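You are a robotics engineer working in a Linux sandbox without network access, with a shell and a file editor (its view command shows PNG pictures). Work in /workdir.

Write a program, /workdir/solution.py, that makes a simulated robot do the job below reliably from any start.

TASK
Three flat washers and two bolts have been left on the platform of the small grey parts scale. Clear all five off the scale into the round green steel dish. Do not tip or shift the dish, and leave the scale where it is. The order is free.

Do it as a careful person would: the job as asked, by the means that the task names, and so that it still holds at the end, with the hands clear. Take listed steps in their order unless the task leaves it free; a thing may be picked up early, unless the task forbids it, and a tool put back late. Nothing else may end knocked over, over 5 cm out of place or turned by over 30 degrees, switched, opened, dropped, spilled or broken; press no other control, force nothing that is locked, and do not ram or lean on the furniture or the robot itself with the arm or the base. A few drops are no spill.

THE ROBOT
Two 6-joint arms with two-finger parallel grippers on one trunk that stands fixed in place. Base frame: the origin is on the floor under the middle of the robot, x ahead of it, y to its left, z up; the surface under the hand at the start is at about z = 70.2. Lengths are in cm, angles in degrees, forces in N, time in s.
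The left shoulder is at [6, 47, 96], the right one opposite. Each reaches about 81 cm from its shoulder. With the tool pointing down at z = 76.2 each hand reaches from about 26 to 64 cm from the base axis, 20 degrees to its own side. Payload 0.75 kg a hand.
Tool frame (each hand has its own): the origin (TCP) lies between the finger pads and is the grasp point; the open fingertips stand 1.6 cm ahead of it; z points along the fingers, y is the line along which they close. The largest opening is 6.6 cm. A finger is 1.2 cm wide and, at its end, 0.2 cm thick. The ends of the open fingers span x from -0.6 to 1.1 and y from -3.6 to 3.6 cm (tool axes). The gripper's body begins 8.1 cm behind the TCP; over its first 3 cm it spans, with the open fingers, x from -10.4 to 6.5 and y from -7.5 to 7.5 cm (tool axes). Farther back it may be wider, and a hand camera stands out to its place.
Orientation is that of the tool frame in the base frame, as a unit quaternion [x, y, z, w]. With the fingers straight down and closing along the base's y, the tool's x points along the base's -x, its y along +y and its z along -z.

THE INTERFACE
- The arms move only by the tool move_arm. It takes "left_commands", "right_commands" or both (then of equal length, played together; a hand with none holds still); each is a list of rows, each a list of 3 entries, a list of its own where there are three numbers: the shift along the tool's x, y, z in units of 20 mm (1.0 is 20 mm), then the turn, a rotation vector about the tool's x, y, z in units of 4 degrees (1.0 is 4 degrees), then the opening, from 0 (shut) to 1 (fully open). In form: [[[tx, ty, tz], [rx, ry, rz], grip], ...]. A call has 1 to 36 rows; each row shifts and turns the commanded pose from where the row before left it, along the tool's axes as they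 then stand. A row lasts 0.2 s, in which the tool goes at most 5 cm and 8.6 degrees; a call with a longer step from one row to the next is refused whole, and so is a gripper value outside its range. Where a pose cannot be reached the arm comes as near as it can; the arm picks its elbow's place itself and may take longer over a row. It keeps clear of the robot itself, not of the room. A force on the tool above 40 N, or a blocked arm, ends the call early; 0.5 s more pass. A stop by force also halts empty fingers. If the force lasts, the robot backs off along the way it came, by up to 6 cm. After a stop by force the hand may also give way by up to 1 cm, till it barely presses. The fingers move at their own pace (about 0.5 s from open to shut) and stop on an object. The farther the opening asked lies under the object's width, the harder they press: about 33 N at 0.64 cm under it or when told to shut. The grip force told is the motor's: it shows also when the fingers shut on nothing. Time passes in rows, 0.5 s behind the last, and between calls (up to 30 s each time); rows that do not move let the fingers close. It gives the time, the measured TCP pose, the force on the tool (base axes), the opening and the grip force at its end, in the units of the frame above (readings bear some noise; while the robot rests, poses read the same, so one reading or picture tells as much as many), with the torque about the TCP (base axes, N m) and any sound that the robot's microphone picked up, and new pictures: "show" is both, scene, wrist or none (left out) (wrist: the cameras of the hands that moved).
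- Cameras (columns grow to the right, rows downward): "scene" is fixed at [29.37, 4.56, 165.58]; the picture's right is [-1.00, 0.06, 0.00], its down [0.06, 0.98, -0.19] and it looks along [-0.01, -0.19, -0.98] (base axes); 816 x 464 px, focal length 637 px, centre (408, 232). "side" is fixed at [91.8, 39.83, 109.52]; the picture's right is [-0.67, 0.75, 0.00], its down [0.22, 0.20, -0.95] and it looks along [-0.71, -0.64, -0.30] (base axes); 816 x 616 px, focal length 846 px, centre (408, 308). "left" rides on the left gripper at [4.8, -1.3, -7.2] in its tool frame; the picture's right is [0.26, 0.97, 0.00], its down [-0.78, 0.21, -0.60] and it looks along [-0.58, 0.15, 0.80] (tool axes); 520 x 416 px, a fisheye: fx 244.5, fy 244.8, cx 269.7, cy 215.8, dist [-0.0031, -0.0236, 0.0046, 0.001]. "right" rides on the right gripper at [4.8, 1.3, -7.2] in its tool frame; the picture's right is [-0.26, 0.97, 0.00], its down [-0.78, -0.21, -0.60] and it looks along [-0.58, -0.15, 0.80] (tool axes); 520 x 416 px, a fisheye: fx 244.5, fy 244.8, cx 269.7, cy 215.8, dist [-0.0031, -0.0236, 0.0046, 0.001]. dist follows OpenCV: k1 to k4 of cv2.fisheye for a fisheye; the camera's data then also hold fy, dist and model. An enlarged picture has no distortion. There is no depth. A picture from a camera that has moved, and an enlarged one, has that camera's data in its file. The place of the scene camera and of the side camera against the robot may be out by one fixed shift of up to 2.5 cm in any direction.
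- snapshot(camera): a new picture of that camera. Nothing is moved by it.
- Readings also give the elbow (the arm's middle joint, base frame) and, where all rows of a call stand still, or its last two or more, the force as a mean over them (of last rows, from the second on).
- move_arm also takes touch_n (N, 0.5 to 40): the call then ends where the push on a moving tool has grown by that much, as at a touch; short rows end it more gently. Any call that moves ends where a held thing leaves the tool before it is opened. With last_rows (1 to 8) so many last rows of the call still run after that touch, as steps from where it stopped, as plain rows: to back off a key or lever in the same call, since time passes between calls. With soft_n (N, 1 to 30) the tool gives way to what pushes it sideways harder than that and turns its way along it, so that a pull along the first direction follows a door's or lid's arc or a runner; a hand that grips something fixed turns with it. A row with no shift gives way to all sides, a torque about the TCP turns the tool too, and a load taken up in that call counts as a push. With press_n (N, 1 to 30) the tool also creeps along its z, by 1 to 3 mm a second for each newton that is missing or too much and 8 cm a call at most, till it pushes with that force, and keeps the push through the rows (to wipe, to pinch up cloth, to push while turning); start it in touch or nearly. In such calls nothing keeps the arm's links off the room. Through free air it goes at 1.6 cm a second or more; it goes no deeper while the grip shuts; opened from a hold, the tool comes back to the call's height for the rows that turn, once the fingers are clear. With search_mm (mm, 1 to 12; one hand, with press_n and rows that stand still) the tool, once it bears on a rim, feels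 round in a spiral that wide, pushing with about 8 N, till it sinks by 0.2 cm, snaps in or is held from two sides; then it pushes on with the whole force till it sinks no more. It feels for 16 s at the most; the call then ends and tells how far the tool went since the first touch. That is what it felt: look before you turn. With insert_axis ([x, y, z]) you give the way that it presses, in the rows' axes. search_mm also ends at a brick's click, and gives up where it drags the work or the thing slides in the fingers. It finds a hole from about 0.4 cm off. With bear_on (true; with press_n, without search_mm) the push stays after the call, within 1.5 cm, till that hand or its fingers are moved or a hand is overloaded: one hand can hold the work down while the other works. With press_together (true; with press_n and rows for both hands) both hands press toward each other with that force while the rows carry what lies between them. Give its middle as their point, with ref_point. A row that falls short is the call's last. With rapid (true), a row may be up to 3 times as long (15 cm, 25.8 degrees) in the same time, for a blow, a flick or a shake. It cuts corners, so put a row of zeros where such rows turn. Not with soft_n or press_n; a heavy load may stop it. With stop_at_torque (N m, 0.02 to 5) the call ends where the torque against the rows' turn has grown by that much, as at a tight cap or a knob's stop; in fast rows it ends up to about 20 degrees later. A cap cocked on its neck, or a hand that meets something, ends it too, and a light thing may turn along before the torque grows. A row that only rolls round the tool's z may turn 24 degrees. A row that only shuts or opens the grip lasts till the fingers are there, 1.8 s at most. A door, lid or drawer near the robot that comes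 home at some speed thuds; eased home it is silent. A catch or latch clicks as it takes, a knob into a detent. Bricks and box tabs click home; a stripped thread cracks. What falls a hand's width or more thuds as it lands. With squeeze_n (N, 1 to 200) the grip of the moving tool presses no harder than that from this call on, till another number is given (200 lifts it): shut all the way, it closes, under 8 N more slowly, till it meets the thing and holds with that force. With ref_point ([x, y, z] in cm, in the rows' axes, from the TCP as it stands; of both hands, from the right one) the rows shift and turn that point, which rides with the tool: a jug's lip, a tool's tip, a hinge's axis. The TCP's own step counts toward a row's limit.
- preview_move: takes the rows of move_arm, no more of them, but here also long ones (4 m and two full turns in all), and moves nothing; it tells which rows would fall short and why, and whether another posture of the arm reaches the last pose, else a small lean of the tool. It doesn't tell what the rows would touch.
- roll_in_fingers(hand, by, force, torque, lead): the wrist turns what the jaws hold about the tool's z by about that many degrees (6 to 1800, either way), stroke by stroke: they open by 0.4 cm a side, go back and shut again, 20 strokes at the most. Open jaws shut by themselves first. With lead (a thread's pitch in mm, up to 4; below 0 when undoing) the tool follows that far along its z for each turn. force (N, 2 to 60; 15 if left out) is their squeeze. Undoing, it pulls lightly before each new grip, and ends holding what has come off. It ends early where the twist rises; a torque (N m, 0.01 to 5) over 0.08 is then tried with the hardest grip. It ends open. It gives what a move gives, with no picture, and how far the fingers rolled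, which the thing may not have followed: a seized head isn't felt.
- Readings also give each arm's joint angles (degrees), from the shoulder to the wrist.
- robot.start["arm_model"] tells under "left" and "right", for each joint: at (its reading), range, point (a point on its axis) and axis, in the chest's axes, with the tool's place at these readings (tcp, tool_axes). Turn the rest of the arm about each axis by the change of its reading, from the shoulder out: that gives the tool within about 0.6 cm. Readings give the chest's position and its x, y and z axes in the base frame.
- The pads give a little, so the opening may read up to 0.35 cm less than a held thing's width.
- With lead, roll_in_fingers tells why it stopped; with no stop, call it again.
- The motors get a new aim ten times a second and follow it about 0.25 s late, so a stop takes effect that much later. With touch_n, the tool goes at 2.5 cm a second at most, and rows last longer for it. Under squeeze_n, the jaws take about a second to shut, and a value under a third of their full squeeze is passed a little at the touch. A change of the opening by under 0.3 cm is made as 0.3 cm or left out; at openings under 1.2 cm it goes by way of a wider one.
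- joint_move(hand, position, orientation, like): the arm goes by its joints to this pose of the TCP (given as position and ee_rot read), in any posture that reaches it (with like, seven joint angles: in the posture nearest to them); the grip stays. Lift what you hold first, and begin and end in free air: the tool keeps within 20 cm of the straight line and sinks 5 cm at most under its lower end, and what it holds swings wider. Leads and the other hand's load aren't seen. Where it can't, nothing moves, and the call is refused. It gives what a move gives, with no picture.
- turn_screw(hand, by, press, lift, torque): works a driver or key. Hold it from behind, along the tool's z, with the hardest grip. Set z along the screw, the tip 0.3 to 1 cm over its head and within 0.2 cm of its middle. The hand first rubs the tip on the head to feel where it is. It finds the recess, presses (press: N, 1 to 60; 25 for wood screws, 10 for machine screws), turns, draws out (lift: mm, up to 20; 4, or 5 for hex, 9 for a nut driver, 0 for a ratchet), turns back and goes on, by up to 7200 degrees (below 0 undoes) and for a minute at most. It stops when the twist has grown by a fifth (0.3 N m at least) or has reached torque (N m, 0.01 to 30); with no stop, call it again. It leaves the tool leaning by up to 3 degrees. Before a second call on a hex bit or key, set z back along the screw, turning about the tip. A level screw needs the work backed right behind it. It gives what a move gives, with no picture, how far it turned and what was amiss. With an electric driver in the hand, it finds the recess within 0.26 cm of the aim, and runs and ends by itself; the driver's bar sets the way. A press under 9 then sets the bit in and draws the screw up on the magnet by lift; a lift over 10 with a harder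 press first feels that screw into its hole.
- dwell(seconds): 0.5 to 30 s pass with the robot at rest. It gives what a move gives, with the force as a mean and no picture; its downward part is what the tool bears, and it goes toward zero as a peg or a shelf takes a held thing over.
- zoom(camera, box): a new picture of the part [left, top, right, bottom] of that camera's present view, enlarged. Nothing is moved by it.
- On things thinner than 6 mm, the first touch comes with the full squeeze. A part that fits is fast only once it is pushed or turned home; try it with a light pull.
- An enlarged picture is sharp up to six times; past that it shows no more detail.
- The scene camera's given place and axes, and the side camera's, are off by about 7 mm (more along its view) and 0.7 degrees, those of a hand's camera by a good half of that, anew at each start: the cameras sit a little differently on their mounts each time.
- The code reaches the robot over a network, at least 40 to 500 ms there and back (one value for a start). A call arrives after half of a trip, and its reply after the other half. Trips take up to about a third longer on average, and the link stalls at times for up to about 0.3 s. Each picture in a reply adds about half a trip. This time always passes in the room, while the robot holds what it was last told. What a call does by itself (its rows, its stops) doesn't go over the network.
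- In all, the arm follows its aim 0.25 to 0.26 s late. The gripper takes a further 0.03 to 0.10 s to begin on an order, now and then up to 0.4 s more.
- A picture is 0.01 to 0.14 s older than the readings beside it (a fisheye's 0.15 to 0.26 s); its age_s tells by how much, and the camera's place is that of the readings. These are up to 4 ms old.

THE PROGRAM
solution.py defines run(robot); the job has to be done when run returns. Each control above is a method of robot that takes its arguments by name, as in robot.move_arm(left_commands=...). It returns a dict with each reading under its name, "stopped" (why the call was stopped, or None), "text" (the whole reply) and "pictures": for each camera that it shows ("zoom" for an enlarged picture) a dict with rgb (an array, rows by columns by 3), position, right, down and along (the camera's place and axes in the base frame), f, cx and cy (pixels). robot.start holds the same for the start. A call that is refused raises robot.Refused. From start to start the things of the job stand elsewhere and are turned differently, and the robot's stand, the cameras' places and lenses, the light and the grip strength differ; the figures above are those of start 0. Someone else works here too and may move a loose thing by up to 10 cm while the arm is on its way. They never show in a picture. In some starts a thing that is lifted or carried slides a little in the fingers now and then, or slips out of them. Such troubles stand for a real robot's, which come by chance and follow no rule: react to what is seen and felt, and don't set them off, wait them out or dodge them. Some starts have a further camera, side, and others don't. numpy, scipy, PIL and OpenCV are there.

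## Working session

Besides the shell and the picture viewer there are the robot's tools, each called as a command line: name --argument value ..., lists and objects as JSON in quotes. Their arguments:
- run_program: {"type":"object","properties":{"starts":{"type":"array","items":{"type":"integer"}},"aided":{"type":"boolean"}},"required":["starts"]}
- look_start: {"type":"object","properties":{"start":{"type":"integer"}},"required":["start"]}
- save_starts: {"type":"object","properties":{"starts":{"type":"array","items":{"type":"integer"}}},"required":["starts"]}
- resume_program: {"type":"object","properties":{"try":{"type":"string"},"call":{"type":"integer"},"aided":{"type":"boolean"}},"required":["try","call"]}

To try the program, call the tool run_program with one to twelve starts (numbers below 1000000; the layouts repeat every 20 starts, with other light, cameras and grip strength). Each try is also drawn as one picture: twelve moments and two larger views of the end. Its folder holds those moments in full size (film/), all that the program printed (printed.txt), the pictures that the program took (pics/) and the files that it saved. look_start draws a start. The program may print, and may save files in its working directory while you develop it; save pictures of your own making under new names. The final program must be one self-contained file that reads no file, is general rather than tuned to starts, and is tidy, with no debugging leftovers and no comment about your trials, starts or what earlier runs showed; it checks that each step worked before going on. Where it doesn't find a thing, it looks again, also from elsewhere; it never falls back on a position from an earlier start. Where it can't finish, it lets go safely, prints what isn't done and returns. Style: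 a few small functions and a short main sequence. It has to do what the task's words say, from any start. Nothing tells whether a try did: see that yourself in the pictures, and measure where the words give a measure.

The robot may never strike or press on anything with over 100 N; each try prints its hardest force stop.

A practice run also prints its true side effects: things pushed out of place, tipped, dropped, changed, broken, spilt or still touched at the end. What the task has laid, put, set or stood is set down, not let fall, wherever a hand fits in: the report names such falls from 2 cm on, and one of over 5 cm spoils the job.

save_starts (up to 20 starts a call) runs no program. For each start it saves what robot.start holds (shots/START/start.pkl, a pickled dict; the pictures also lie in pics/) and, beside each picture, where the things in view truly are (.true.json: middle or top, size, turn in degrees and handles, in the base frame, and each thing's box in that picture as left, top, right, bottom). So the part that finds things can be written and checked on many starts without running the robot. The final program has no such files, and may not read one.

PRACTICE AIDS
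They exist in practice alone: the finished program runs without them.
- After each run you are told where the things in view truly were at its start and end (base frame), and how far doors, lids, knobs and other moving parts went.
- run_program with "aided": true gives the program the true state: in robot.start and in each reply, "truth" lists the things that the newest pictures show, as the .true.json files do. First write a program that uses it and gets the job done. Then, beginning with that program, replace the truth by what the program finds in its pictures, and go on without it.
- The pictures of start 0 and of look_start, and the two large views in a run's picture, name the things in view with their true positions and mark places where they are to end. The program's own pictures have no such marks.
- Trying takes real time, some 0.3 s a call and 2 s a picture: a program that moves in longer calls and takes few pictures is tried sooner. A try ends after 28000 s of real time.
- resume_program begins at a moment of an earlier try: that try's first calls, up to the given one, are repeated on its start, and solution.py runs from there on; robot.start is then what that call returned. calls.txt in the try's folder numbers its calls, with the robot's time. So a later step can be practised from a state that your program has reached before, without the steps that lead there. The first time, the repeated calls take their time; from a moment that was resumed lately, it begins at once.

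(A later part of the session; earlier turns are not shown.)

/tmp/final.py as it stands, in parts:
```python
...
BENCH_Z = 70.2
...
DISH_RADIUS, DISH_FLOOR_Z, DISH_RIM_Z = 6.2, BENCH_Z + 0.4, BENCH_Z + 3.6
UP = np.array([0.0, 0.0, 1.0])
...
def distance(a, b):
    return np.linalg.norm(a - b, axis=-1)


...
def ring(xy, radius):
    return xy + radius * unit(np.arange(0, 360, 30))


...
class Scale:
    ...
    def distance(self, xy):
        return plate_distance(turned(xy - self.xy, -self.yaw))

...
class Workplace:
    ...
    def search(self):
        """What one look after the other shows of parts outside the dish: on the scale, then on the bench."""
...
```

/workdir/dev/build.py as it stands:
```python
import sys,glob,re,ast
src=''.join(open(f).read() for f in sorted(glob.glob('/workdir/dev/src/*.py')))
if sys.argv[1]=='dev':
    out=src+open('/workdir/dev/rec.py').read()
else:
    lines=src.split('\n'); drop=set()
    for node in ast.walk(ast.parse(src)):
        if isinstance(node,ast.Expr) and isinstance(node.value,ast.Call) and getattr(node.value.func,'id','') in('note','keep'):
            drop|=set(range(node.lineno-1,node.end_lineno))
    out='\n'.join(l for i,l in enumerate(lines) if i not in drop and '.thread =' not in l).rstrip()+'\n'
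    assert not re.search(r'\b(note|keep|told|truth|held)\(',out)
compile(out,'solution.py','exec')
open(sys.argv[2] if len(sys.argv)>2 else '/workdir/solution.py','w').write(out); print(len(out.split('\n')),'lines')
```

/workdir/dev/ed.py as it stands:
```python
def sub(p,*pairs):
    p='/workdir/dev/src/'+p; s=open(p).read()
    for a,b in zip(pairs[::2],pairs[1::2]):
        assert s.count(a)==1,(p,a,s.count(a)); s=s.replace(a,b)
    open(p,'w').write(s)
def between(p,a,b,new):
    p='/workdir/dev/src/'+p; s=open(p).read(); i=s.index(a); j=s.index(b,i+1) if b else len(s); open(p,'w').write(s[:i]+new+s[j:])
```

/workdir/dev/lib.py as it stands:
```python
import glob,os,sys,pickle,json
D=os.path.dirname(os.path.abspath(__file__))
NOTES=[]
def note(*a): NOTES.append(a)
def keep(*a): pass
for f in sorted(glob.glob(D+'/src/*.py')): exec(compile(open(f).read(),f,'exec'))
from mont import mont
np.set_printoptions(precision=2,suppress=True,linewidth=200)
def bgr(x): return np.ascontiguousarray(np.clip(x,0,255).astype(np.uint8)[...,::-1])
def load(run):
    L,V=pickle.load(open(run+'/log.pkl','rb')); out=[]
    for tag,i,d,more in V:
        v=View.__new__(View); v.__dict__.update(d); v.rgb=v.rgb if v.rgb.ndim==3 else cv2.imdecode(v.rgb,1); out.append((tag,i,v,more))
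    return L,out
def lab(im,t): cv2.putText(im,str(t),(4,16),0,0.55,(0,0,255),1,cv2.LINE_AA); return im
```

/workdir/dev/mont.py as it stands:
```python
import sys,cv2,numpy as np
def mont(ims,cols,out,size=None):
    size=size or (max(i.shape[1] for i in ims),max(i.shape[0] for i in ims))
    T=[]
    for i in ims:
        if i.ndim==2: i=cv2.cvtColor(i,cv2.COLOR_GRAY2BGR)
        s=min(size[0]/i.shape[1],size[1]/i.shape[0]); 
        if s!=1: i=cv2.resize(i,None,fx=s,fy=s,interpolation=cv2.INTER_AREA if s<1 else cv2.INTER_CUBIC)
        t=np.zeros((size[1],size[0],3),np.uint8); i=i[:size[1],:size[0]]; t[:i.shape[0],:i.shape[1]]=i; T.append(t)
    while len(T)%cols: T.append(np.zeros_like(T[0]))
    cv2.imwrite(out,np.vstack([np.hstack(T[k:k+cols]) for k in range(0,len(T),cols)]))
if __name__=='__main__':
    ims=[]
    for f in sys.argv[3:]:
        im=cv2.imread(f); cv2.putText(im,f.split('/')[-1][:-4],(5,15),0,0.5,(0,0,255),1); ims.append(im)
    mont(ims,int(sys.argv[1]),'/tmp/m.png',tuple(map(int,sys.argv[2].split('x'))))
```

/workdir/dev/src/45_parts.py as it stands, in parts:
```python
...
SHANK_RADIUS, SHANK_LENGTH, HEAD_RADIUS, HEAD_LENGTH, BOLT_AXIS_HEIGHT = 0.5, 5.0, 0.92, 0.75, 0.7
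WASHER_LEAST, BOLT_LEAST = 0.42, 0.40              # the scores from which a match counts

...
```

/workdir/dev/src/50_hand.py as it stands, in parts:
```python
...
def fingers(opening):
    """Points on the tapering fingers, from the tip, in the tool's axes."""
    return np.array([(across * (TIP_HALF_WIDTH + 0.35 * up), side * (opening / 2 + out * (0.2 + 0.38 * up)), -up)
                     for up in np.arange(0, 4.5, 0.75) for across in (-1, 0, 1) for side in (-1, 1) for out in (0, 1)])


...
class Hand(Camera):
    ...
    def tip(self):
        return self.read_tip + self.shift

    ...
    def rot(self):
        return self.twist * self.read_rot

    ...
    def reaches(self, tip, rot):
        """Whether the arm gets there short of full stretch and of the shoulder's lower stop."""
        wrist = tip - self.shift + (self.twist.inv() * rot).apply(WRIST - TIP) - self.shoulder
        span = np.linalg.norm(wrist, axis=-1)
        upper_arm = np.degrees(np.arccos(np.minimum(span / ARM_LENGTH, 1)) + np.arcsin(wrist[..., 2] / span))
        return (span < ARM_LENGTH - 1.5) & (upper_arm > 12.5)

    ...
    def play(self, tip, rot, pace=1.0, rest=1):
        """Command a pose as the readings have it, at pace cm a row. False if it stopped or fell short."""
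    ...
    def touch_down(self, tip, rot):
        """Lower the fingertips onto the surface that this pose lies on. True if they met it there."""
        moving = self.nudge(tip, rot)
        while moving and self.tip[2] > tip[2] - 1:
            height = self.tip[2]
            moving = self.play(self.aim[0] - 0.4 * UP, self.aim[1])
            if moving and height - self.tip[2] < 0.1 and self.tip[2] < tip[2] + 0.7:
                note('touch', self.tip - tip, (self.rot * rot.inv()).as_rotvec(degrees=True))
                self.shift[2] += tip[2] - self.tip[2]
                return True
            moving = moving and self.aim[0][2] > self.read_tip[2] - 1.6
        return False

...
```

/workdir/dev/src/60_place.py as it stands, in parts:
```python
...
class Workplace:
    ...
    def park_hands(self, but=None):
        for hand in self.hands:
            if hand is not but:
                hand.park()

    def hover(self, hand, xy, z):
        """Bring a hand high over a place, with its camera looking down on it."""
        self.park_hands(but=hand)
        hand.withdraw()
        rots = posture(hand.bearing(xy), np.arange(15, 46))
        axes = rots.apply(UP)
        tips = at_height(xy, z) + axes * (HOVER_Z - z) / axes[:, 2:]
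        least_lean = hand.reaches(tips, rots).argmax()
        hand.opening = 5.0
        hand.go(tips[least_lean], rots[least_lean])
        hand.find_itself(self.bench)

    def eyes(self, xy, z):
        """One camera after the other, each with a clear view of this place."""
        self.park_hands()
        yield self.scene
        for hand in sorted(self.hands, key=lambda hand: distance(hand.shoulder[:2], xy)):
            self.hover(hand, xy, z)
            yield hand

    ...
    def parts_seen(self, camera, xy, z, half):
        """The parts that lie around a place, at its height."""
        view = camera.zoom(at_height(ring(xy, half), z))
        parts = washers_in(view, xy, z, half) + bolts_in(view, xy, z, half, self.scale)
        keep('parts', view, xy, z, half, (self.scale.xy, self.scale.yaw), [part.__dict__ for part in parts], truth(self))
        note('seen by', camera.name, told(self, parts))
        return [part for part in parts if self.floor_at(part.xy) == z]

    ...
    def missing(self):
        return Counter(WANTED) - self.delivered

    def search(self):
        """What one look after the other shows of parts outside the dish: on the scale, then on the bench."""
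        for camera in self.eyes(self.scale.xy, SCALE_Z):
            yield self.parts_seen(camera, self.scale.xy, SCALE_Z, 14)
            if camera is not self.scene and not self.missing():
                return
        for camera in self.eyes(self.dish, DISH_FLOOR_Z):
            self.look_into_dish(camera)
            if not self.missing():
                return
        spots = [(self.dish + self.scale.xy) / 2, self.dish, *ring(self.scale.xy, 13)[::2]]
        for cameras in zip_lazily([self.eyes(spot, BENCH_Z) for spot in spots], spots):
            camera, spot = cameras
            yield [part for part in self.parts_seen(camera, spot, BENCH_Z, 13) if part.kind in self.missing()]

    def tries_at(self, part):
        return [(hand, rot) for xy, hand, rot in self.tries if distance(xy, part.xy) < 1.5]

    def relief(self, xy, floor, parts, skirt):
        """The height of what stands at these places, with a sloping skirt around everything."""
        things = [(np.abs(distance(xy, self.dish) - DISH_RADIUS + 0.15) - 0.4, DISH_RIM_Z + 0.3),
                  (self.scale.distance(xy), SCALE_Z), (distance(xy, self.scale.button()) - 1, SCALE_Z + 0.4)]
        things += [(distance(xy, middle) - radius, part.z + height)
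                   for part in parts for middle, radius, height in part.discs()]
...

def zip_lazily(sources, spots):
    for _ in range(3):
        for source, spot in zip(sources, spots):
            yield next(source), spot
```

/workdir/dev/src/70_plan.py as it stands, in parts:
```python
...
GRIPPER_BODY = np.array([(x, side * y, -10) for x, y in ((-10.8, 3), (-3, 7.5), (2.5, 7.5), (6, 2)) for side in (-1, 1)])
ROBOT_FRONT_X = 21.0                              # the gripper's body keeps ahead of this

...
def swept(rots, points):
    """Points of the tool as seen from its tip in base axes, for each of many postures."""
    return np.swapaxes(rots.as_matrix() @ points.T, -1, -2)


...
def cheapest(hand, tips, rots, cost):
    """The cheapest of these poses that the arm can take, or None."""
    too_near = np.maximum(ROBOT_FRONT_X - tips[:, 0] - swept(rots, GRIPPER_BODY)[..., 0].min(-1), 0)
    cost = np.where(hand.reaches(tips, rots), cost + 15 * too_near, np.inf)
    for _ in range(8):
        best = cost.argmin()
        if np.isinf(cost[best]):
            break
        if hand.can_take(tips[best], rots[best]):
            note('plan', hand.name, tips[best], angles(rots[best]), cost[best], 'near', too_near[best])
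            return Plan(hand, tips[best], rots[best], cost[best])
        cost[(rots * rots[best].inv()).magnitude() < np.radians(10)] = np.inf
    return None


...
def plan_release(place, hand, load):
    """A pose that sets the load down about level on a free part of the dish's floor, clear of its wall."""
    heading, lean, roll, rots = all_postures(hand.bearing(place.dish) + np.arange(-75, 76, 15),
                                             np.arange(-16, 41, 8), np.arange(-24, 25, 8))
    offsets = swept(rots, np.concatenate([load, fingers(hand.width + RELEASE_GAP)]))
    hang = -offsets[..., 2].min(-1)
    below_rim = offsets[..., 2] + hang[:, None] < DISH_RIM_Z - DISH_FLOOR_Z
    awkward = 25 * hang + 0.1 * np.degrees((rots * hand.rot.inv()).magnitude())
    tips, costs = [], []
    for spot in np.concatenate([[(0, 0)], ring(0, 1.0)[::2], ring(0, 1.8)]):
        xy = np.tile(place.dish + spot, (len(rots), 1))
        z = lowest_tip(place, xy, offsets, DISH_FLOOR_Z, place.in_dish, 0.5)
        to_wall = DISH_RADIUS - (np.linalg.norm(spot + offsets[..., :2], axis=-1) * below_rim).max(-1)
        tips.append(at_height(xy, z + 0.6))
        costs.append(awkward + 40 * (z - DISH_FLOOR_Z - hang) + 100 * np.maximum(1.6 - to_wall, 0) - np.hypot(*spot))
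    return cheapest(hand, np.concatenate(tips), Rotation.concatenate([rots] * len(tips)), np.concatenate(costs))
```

View /tmp/m.png

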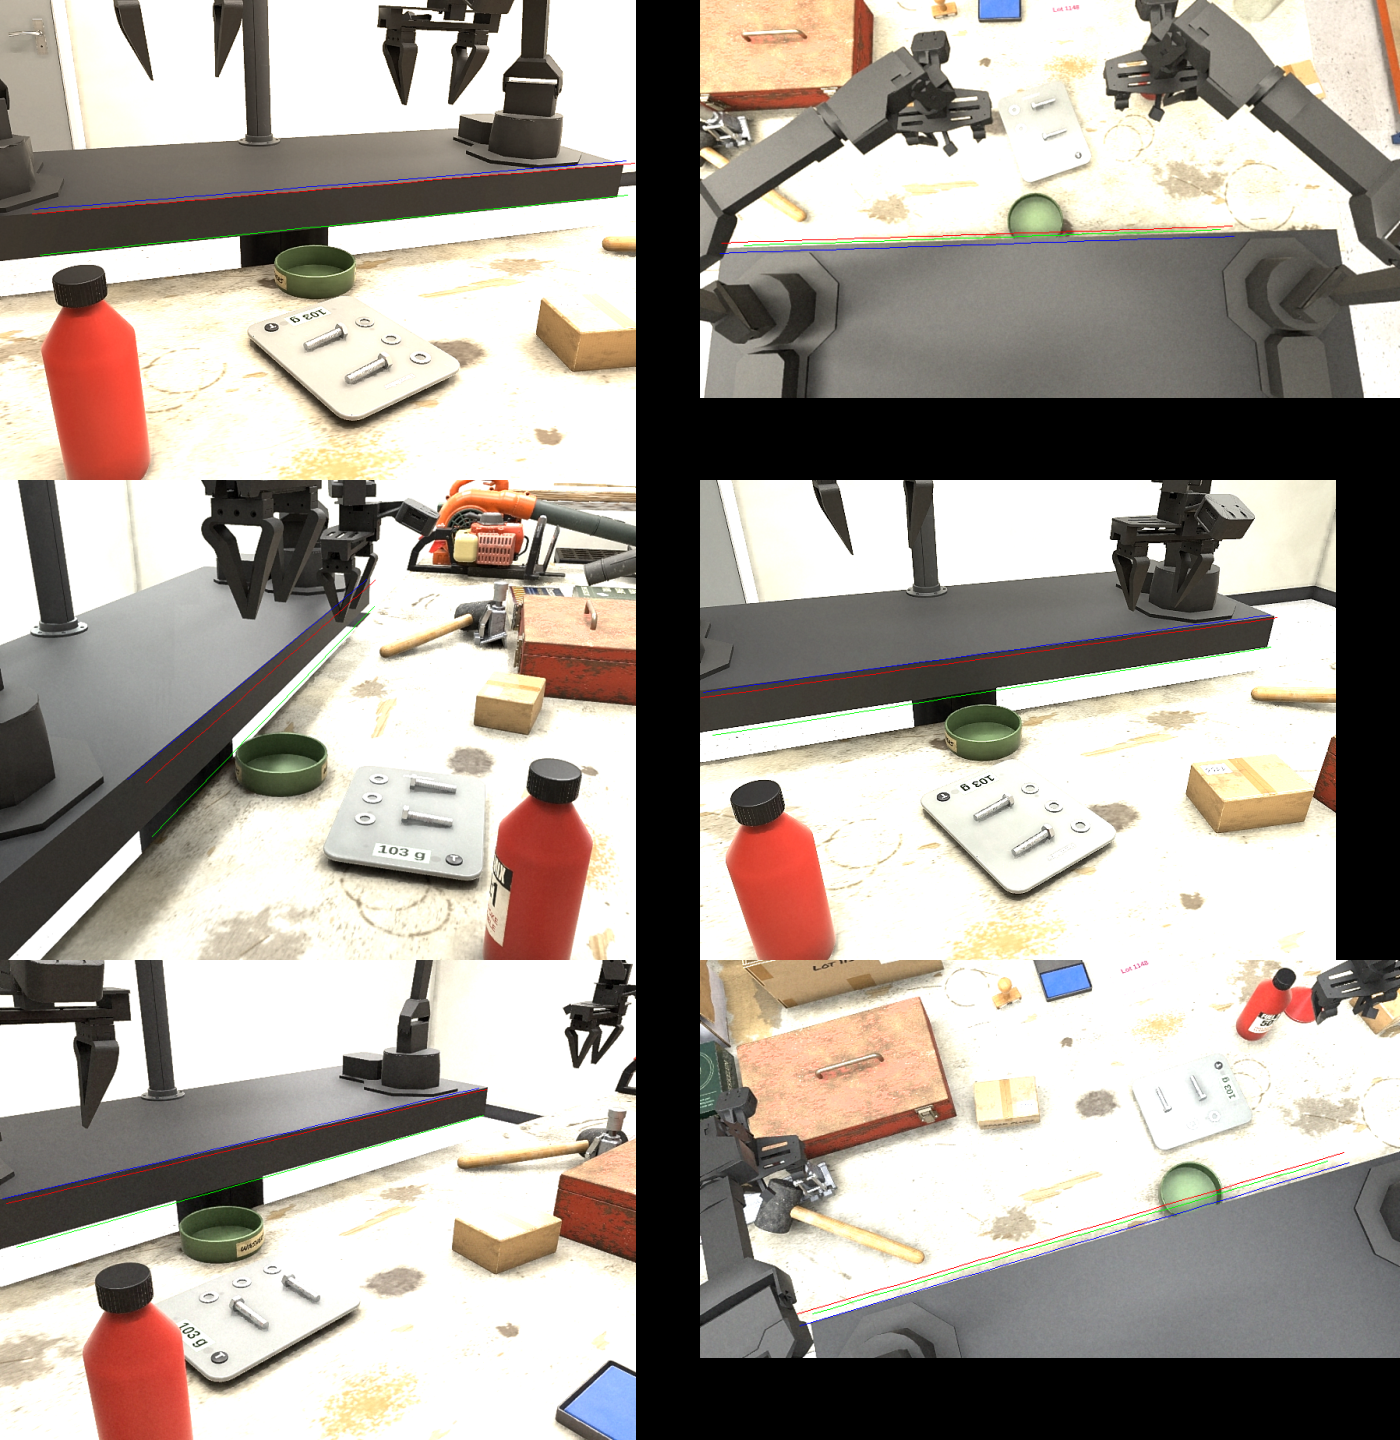

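```bash
cd /workdir/dev; python3 - <<'EOF'
from lib import *
L,V=pickle.load(open('../runs/009_start7/log.pkl','rb'))
for i in (131,133,134): print(i,L[i][1], L[i][2]['text'][:900],'\n')
import re
for r in ('009_start7','009_start19','009_start4','009_start1','009_start3','009_start0','008_start2','008_start14'):
    N=open(f'../runs/{r}/notes.txt').read().split('\n'); out=[]
    for j,l in enumerate(N):
        if '] touch' in l:
            P=[x for x in N[max(0,j-5):j+6] if 'play' in x]
            i=int(l[1:l.index(']')])
            seq=[]
            for x in P:
                k=int(x[1:x.index(']')])
                if i-2<=k<=i+2:
                    m=re.search(r'tip \[.* (\S+) *\] lag \[.* (\S+) *\] w (\S+) Fz (\S+)',x); seq.append(f'{m[1]}/{m[2]}/{float(m[4]):.0f}')
            out.append(' '.join(seq))
    print(r); print('\n'.join('   '+o for o in out))
EOF
```

```text
131 {'right_commands': [[[0.0015507973837270753, -0.0063156368320746925, 0.1998942414350176], [0.0, 0.0, 0.0], 0.5454545454545455], [[0, 0, 0], [0, 0, 0], 0.5454545454545455]]} t: 187.2
left_position: [31.41, 47.02, 100.67]
left_ee_rot: [0.001, 1.0, 0.004, 0.002]
left_force: [0.8, 0.3, 1.1]
left_torque: [0.0, -0.02, -0.04]
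left_grip_width: 6.6
left_grasp_force: 0.1
left_joint angles: [0.4, -19.0, 0.0, 119.8, -0.5, 79.0, 0.3]
left_elbow: [1.91, 47.0, 126.31]
right_position: [36.45, -13.39, 73.68]
right_ee_rot: [-0.412, 0.911, 0.013, 0.006]
right_force: [-6.6, -6.6, 17.0]
right_torque: [-0.51, 0.05, -0.04]
right_grip_width: 3.55
right_grasp_force: 0.0
right_joint angles: [47.3, 40.2, 0.0, 95.3, 1.7, 43.4, -2.7]
right_elbow: [22.19, -29.37, 115.1]
right joints allow a turn about the tool's z of: [170.0, -170.0]
chest position: [-0.0, 0.02, 96.0]
chest axes: [[1.0, 0.0, 0.0003], [0.0, 1.0, 0.0], [-0.0003, 0.0, 1.0]] 

133 {'right_commands': [[[0.0, 0.0, 0.0], [0.0, 0.0, 0.0], 0.0], [[0, 0, 0], [0, 0, 0], 0.0], [[0, 0, 0], [0, 0, 0], 0.0], [[0, 0, 0], [0, 0, 0], 0.0], [[0, 0, 0], [0, 0, 0], 0.0], [[0, 0, 0], [0, 0, 0], 0.0]]} t: 189.5
left_position: [31.4, 47.02, 100.67]
left_ee_rot: [0.001, 1.0, 0.004, 0.002]
left_force: [0.5, 0.4, -0.9]
left_mean force: [-0.42, -0.32, 0.1]
left_torque: [0.01, 0.04, -0.01]
left_grip_width: 6.6
left_grasp_force: 0.0
left_joint angles: [0.4, -19.0, 0.0, 119.8, -0.5, 79.0, 0.3]
left_elbow: [1.91, 47.0, 126.31]
right_position: [36.57, -13.37, 73.71]
right_ee_rot: [-0.412, 0.911, 0.012, 0.006]
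right_force: [0.3, -0.2, -0.5]
right_mean force: [-7.02, -7.75, 18.89]
right_torque: [0.19, -0.07, -0.03]
right_grip_width: 2.98
right_grasp_force: 0.0
right_joint angles: [47.2, 40.3, 0.0, 95.1, 1.5, 43.5, -2.6]
right_elbow: [22.3, -29.39, 115.01]
right joints allow a turn about the tool's z of: [170.0, -170.0]
chest position: [0.03, 0.02, 96.0]
chest axes: [[1.0, 0.0, 0.0], [0.0, 1.0, 0.0], [0.0, 0.0, 1.0]]
stops so far: 1, the hardest at 40 N
stopped in row 1 (right hand): the force on t 

134 {'right_commands': [[[0.0, 0.0, 0.0], [0.0, 0.0, 0.0], 0.5454545454545455], [[0, 0, 0], [0, 0, 0], 0.5454545454545455], [[0, 0, 0], [0, 0, 0], 0.5454545454545455], [[0, 0, 0], [0, 0, 0], 0.5454545454545455], [[0, 0, 0], [0, 0, 0], 0.5454545454545455], [[0, 0, 0], [0, 0, 0], 0.5454545454545455]]} t: 191.7
left_position: [31.4, 47.02, 100.67]
left_ee_rot: [0.001, 1.0, 0.004, 0.002]
left_force: [-0.1, -0.2, 0.3]
left_mean force: [0.14, 0.03, 0.05]
left_torque: [0.0, -0.01, 0.0]
left_grip_width: 6.6
left_grasp_force: 0.0
left_joint angles: [0.4, -19.0, 0.0, 119.8, -0.5, 79.0, 0.3]
left_elbow: [1.91, 47.0, 126.31]
right_position: [36.61, -13.41, 73.71]
right_ee_rot: [-0.412, 0.911, 0.012, 0.006]
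right_force: [-0.4, -0.6, 0.0]
right_mean force: [-0.22, -0.99, 0.19]
right_torque: [0.1, -0.11, 0.02]
right_grip_width: 3.6
right_grasp_force: 0.0
right_joint angles: [47.2, 40.3, 0.0, 95.1, 1.5, 43.5, -2.6]
right_elbow: [22.3, -29.39, 115.01]
right joints allow a turn about the tool's z of: [170.0, -170.0]
chest position: [0.03, 0.02, 96.0]
chest axes: [[1.0, 0.0, 0.0], [0.0, 1.0, 0.0], [0.0, 0.0, 1.0]]
stops so far: 1, the hardest at 40 N 

009_start7
   71.98/0.38/4 71.94/0.74/15 72.01/0.75/14
   71.95/0.47/10 71.94/0.86/17 78.76/-1.24/-8
   71.94/0.42/8 71.93/0.81/17 72.02/0.83/15
   72.08/0.52/6 71.88/0.72/10 71.87/1.11/17
   72.99/0.37/4 72./0.37/5 71.92/0.69/8 72./0.69/7
   72.06/0.33/6 71.95/0.62/12 71.93/1./20 72./1./21
   71.94/0.67/6 71.92/1.05/14 78.77/-1.23/-8
   71.93/0.55/8 71.93/0.95/12 71.98/0.93/12
009_start19
   72.16/0.51/7 72.13/0.88/9 72.1/0.88/7
   72.02/0.67/8 72./1.04/10 72.07/1.06/9
   72.12/0.53/5 71.99/0.8/6 71.98/1.19/12 72./1.18/10
   72.88/0.28/6 72.46/0.36/7 72.45/0.75/10 72.23/0.61/8
   72.15/0.67/4 72.02/0.94/10 72.01/1.33/14 71.98/1.31/14
009_start4
   72.12/0.27/3 72.04/0.59/8 71.97/0.56/8
   72.06/0.52/12 72.05/0.91/14 72./0.91/12
   72.04/0.52/7 72.03/0.91/12 72.03/0.94/12
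   72.97/0.38/4 72.06/0.39/9 72.05/0.79/9 72.06/0.79/10
   72.67/0.01/6 72.18/0.07/6 72.15/0.44/9 72.17/0.49/7
009_start1
   72.11/0.65/6 72.09/1.02/11 71.99/1.01/10
   72.07/0.47/7 72.06/0.86/10 71.98/0.83/10
   72.14/0.91/10 72.13/1.3/15 71.99/1.29/12
   72.59/0.31/6 72.11/0.31/6 72.13/0.73/9 72.08/0.71/8
   73.01/0.51/4 72.12/0.55/8 72.12/0.95/11 72.11/0.97/10
009_start3
   72.01/0.82/9 72./1.21/14 72.02/1.21/11
   71.95/-0.7/8 71.95/-0.3/11 72./-0.3/12
   71.98/-0.58/7 71.97/-0.19/11 72./-0.19/11
   72.94/-1.13/7 72.13/-1.14/3 72.08/-0.79/6 72.16/-0.77/7
   72.53/-1.25/7 72.19/-1.25/6 72.16/-0.88/9 72.19/-0.88/7
009_start0
   72.33/0.83/5 72.15/1.05/10 72.15/1.45/14 72.02/1.44/13
   72.14/0.92/11 72.13/1.31/14 71.99/1.3/12
   72.12/0.98/9 72.11/1.37/16 72./1.37/14
   72.95/0.72/5 72.13/0.8/6 72.11/1.18/10 72.05/1.18/9
   72.66/0.25/7 72.27/0.32/8 72.27/0.72/11 72.2/0.71/9
008_start2
   72.08/0.52/7 72.07/0.91/14 71.99/0.89/12
   72.09/0.53/9 72.07/0.91/14 72./0.9/10
   72.1/0.44/9 72.09/0.83/15 72.01/0.84/11
   73.08/0.61/4 72.08/0.69/8 72.07/1.08/14 72./1.08/12
   73.3/0.38/4 72.22/0.55/5 72.15/0.88/10 72.06/0.89/10
008_start14
   72.25/0.35/7 72.27/0.77/7 77.66/-2.45/-7
   71.97/0.46/7 71.97/0.86/6 72.09/0.85/7
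   72.28/0.73/10 72.26/1.11/12 72.12/1.13/10
   72.25/0.35/7 72.25/0.75/10 72.1/0.75/8
   72.82/0.02/7 72.42/0.12/8 72.41/0.51/6 72.31/0.5/7
   72.73/0.02/8 72.5/0.21/9 72.46/0.58/10 72.3/0.57/10
```

```bash
cd /workdir/dev; python3 - <<'EOF'
from ed import *
sub('50_hand.py','for up in np.arange(0, 4.5, 0.75)','for up in np.arange(0, 6.5, 0.7)',
"""                self.shift[2] += tip[2] - self.tip[2]
                return True
""","""                self.shift[2] += tip[2] - self.tip[2]
                return self.play(self.aim[0] + 0.3 * UP, self.aim[1])
""")
sub('70_plan.py','ROBOT_FRONT_X = 21.0                              # the gripper\'s body keeps ahead of this',
"ROBOT_FRONT_X = 19.0                              # the gripper's body keeps ahead of this, in the base frame",
"""    too_near = np.maximum(ROBOT_FRONT_X - tips[:, 0] - swept(rots, GRIPPER_BODY)[..., 0].min(-1), 0)
    cost = np.where(hand.reaches(tips, rots), cost + 15 * too_near, np.inf)
""","""    rear = (tips - hand.shift)[:, 0] + swept(rots, GRIPPER_BODY)[..., 0].min(-1)
    cost = np.where(hand.reaches(tips, rots), cost + 30 * np.maximum(ROBOT_FRONT_X - rear, 0), np.inf)
""","'near', too_near[best]","'near', rear[best]",
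"< DISH_RIM_Z - DISH_FLOOR_Z\n","< DISH_RIM_Z - DISH_FLOOR_Z + 0.5\n",
"awkward = 25 * hang + 0.1 * np.degrees((rots * hand.rot.inv()).magnitude())","awkward = 25 * hang + 0.3 * np.hypot(lean, roll) + 0.1 * np.degrees((rots * hand.rot.inv()).magnitude())")
between('60_place.py','        spots = [(self.dish','    def tries_at','''        spots = [(self.dish + self.scale.xy) / 2, self.dish, *ring(self.scale.xy, 13)[::2]]
        self.park_hands()
        for spot in spots:
            yield self.strays(self.scene, spot)
        for spot in spots:
            hand = self.nearest_hands(spot)[0]
            self.hover(hand, spot, BENCH_Z)
            yield self.strays(hand, spot)

    def strays(self, camera, xy):
        return [part for part in self.parts_seen(camera, xy, BENCH_Z, 13) if part.kind in self.missing()]

''')
between('60_place.py','def zip_lazily',None,'')
sub('60_place.py',"        for hand in sorted(self.hands, key=lambda hand: distance(hand.shoulder[:2], xy)):\n","        for hand in self.nearest_hands(xy):\n",
"    def hover(self","""    def nearest_hands(self, xy):
        return sorted(self.hands, key=lambda hand: distance(hand.shoulder[:2], xy))

    def hover(self""")
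sub('45_parts.py','0.42, 0.40 ','0.42, 0.45 ')
EOF
tail -8 src/60_place.py; python3 build.py dev
cat >> summ.py <<'EOF'
    try:
        import pickle,numpy as np
        L,V=pickle.load(open(run+'/log.pkl','rb')); ev=[]
        for name in('washer dish','parts scale'):
            last=None
            for i,(n,k,o,t) in enumerate(L):
                for x in o.get('truth',[]):
                    if x['name']==name:
                        c=np.array(x['centre'][:2])
                        if last is not None and np.linalg.norm(c-last)>0.16: ev.append(f'{name[-5:]} moved {np.linalg.norm(c-last):.1f} at {i}'); last=c
                        if last is None: last=c
        if ev: print('   **',ev)
    except Exception as e: print(e)
EOF
```

```text
        """The height of what stands at these places, with a sloping skirt around everything."""
        things = [(np.abs(distance(xy, self.dish) - DISH_RADIUS + 0.15) - 0.4, DISH_RIM_Z + 0.3),
                  (self.scale.distance(xy), SCALE_Z), (distance(xy, self.scale.button()) - 1, SCALE_Z + 0.4)]
        things += [(distance(xy, middle) - radius, part.z + height)
                   for part in parts for middle, radius, height in part.discs()]
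        return floor + np.max([np.clip(1 - gap / skirt, 0, 1) * max(top - floor, 0) for gap, top in things], 0)


1020 lines
```

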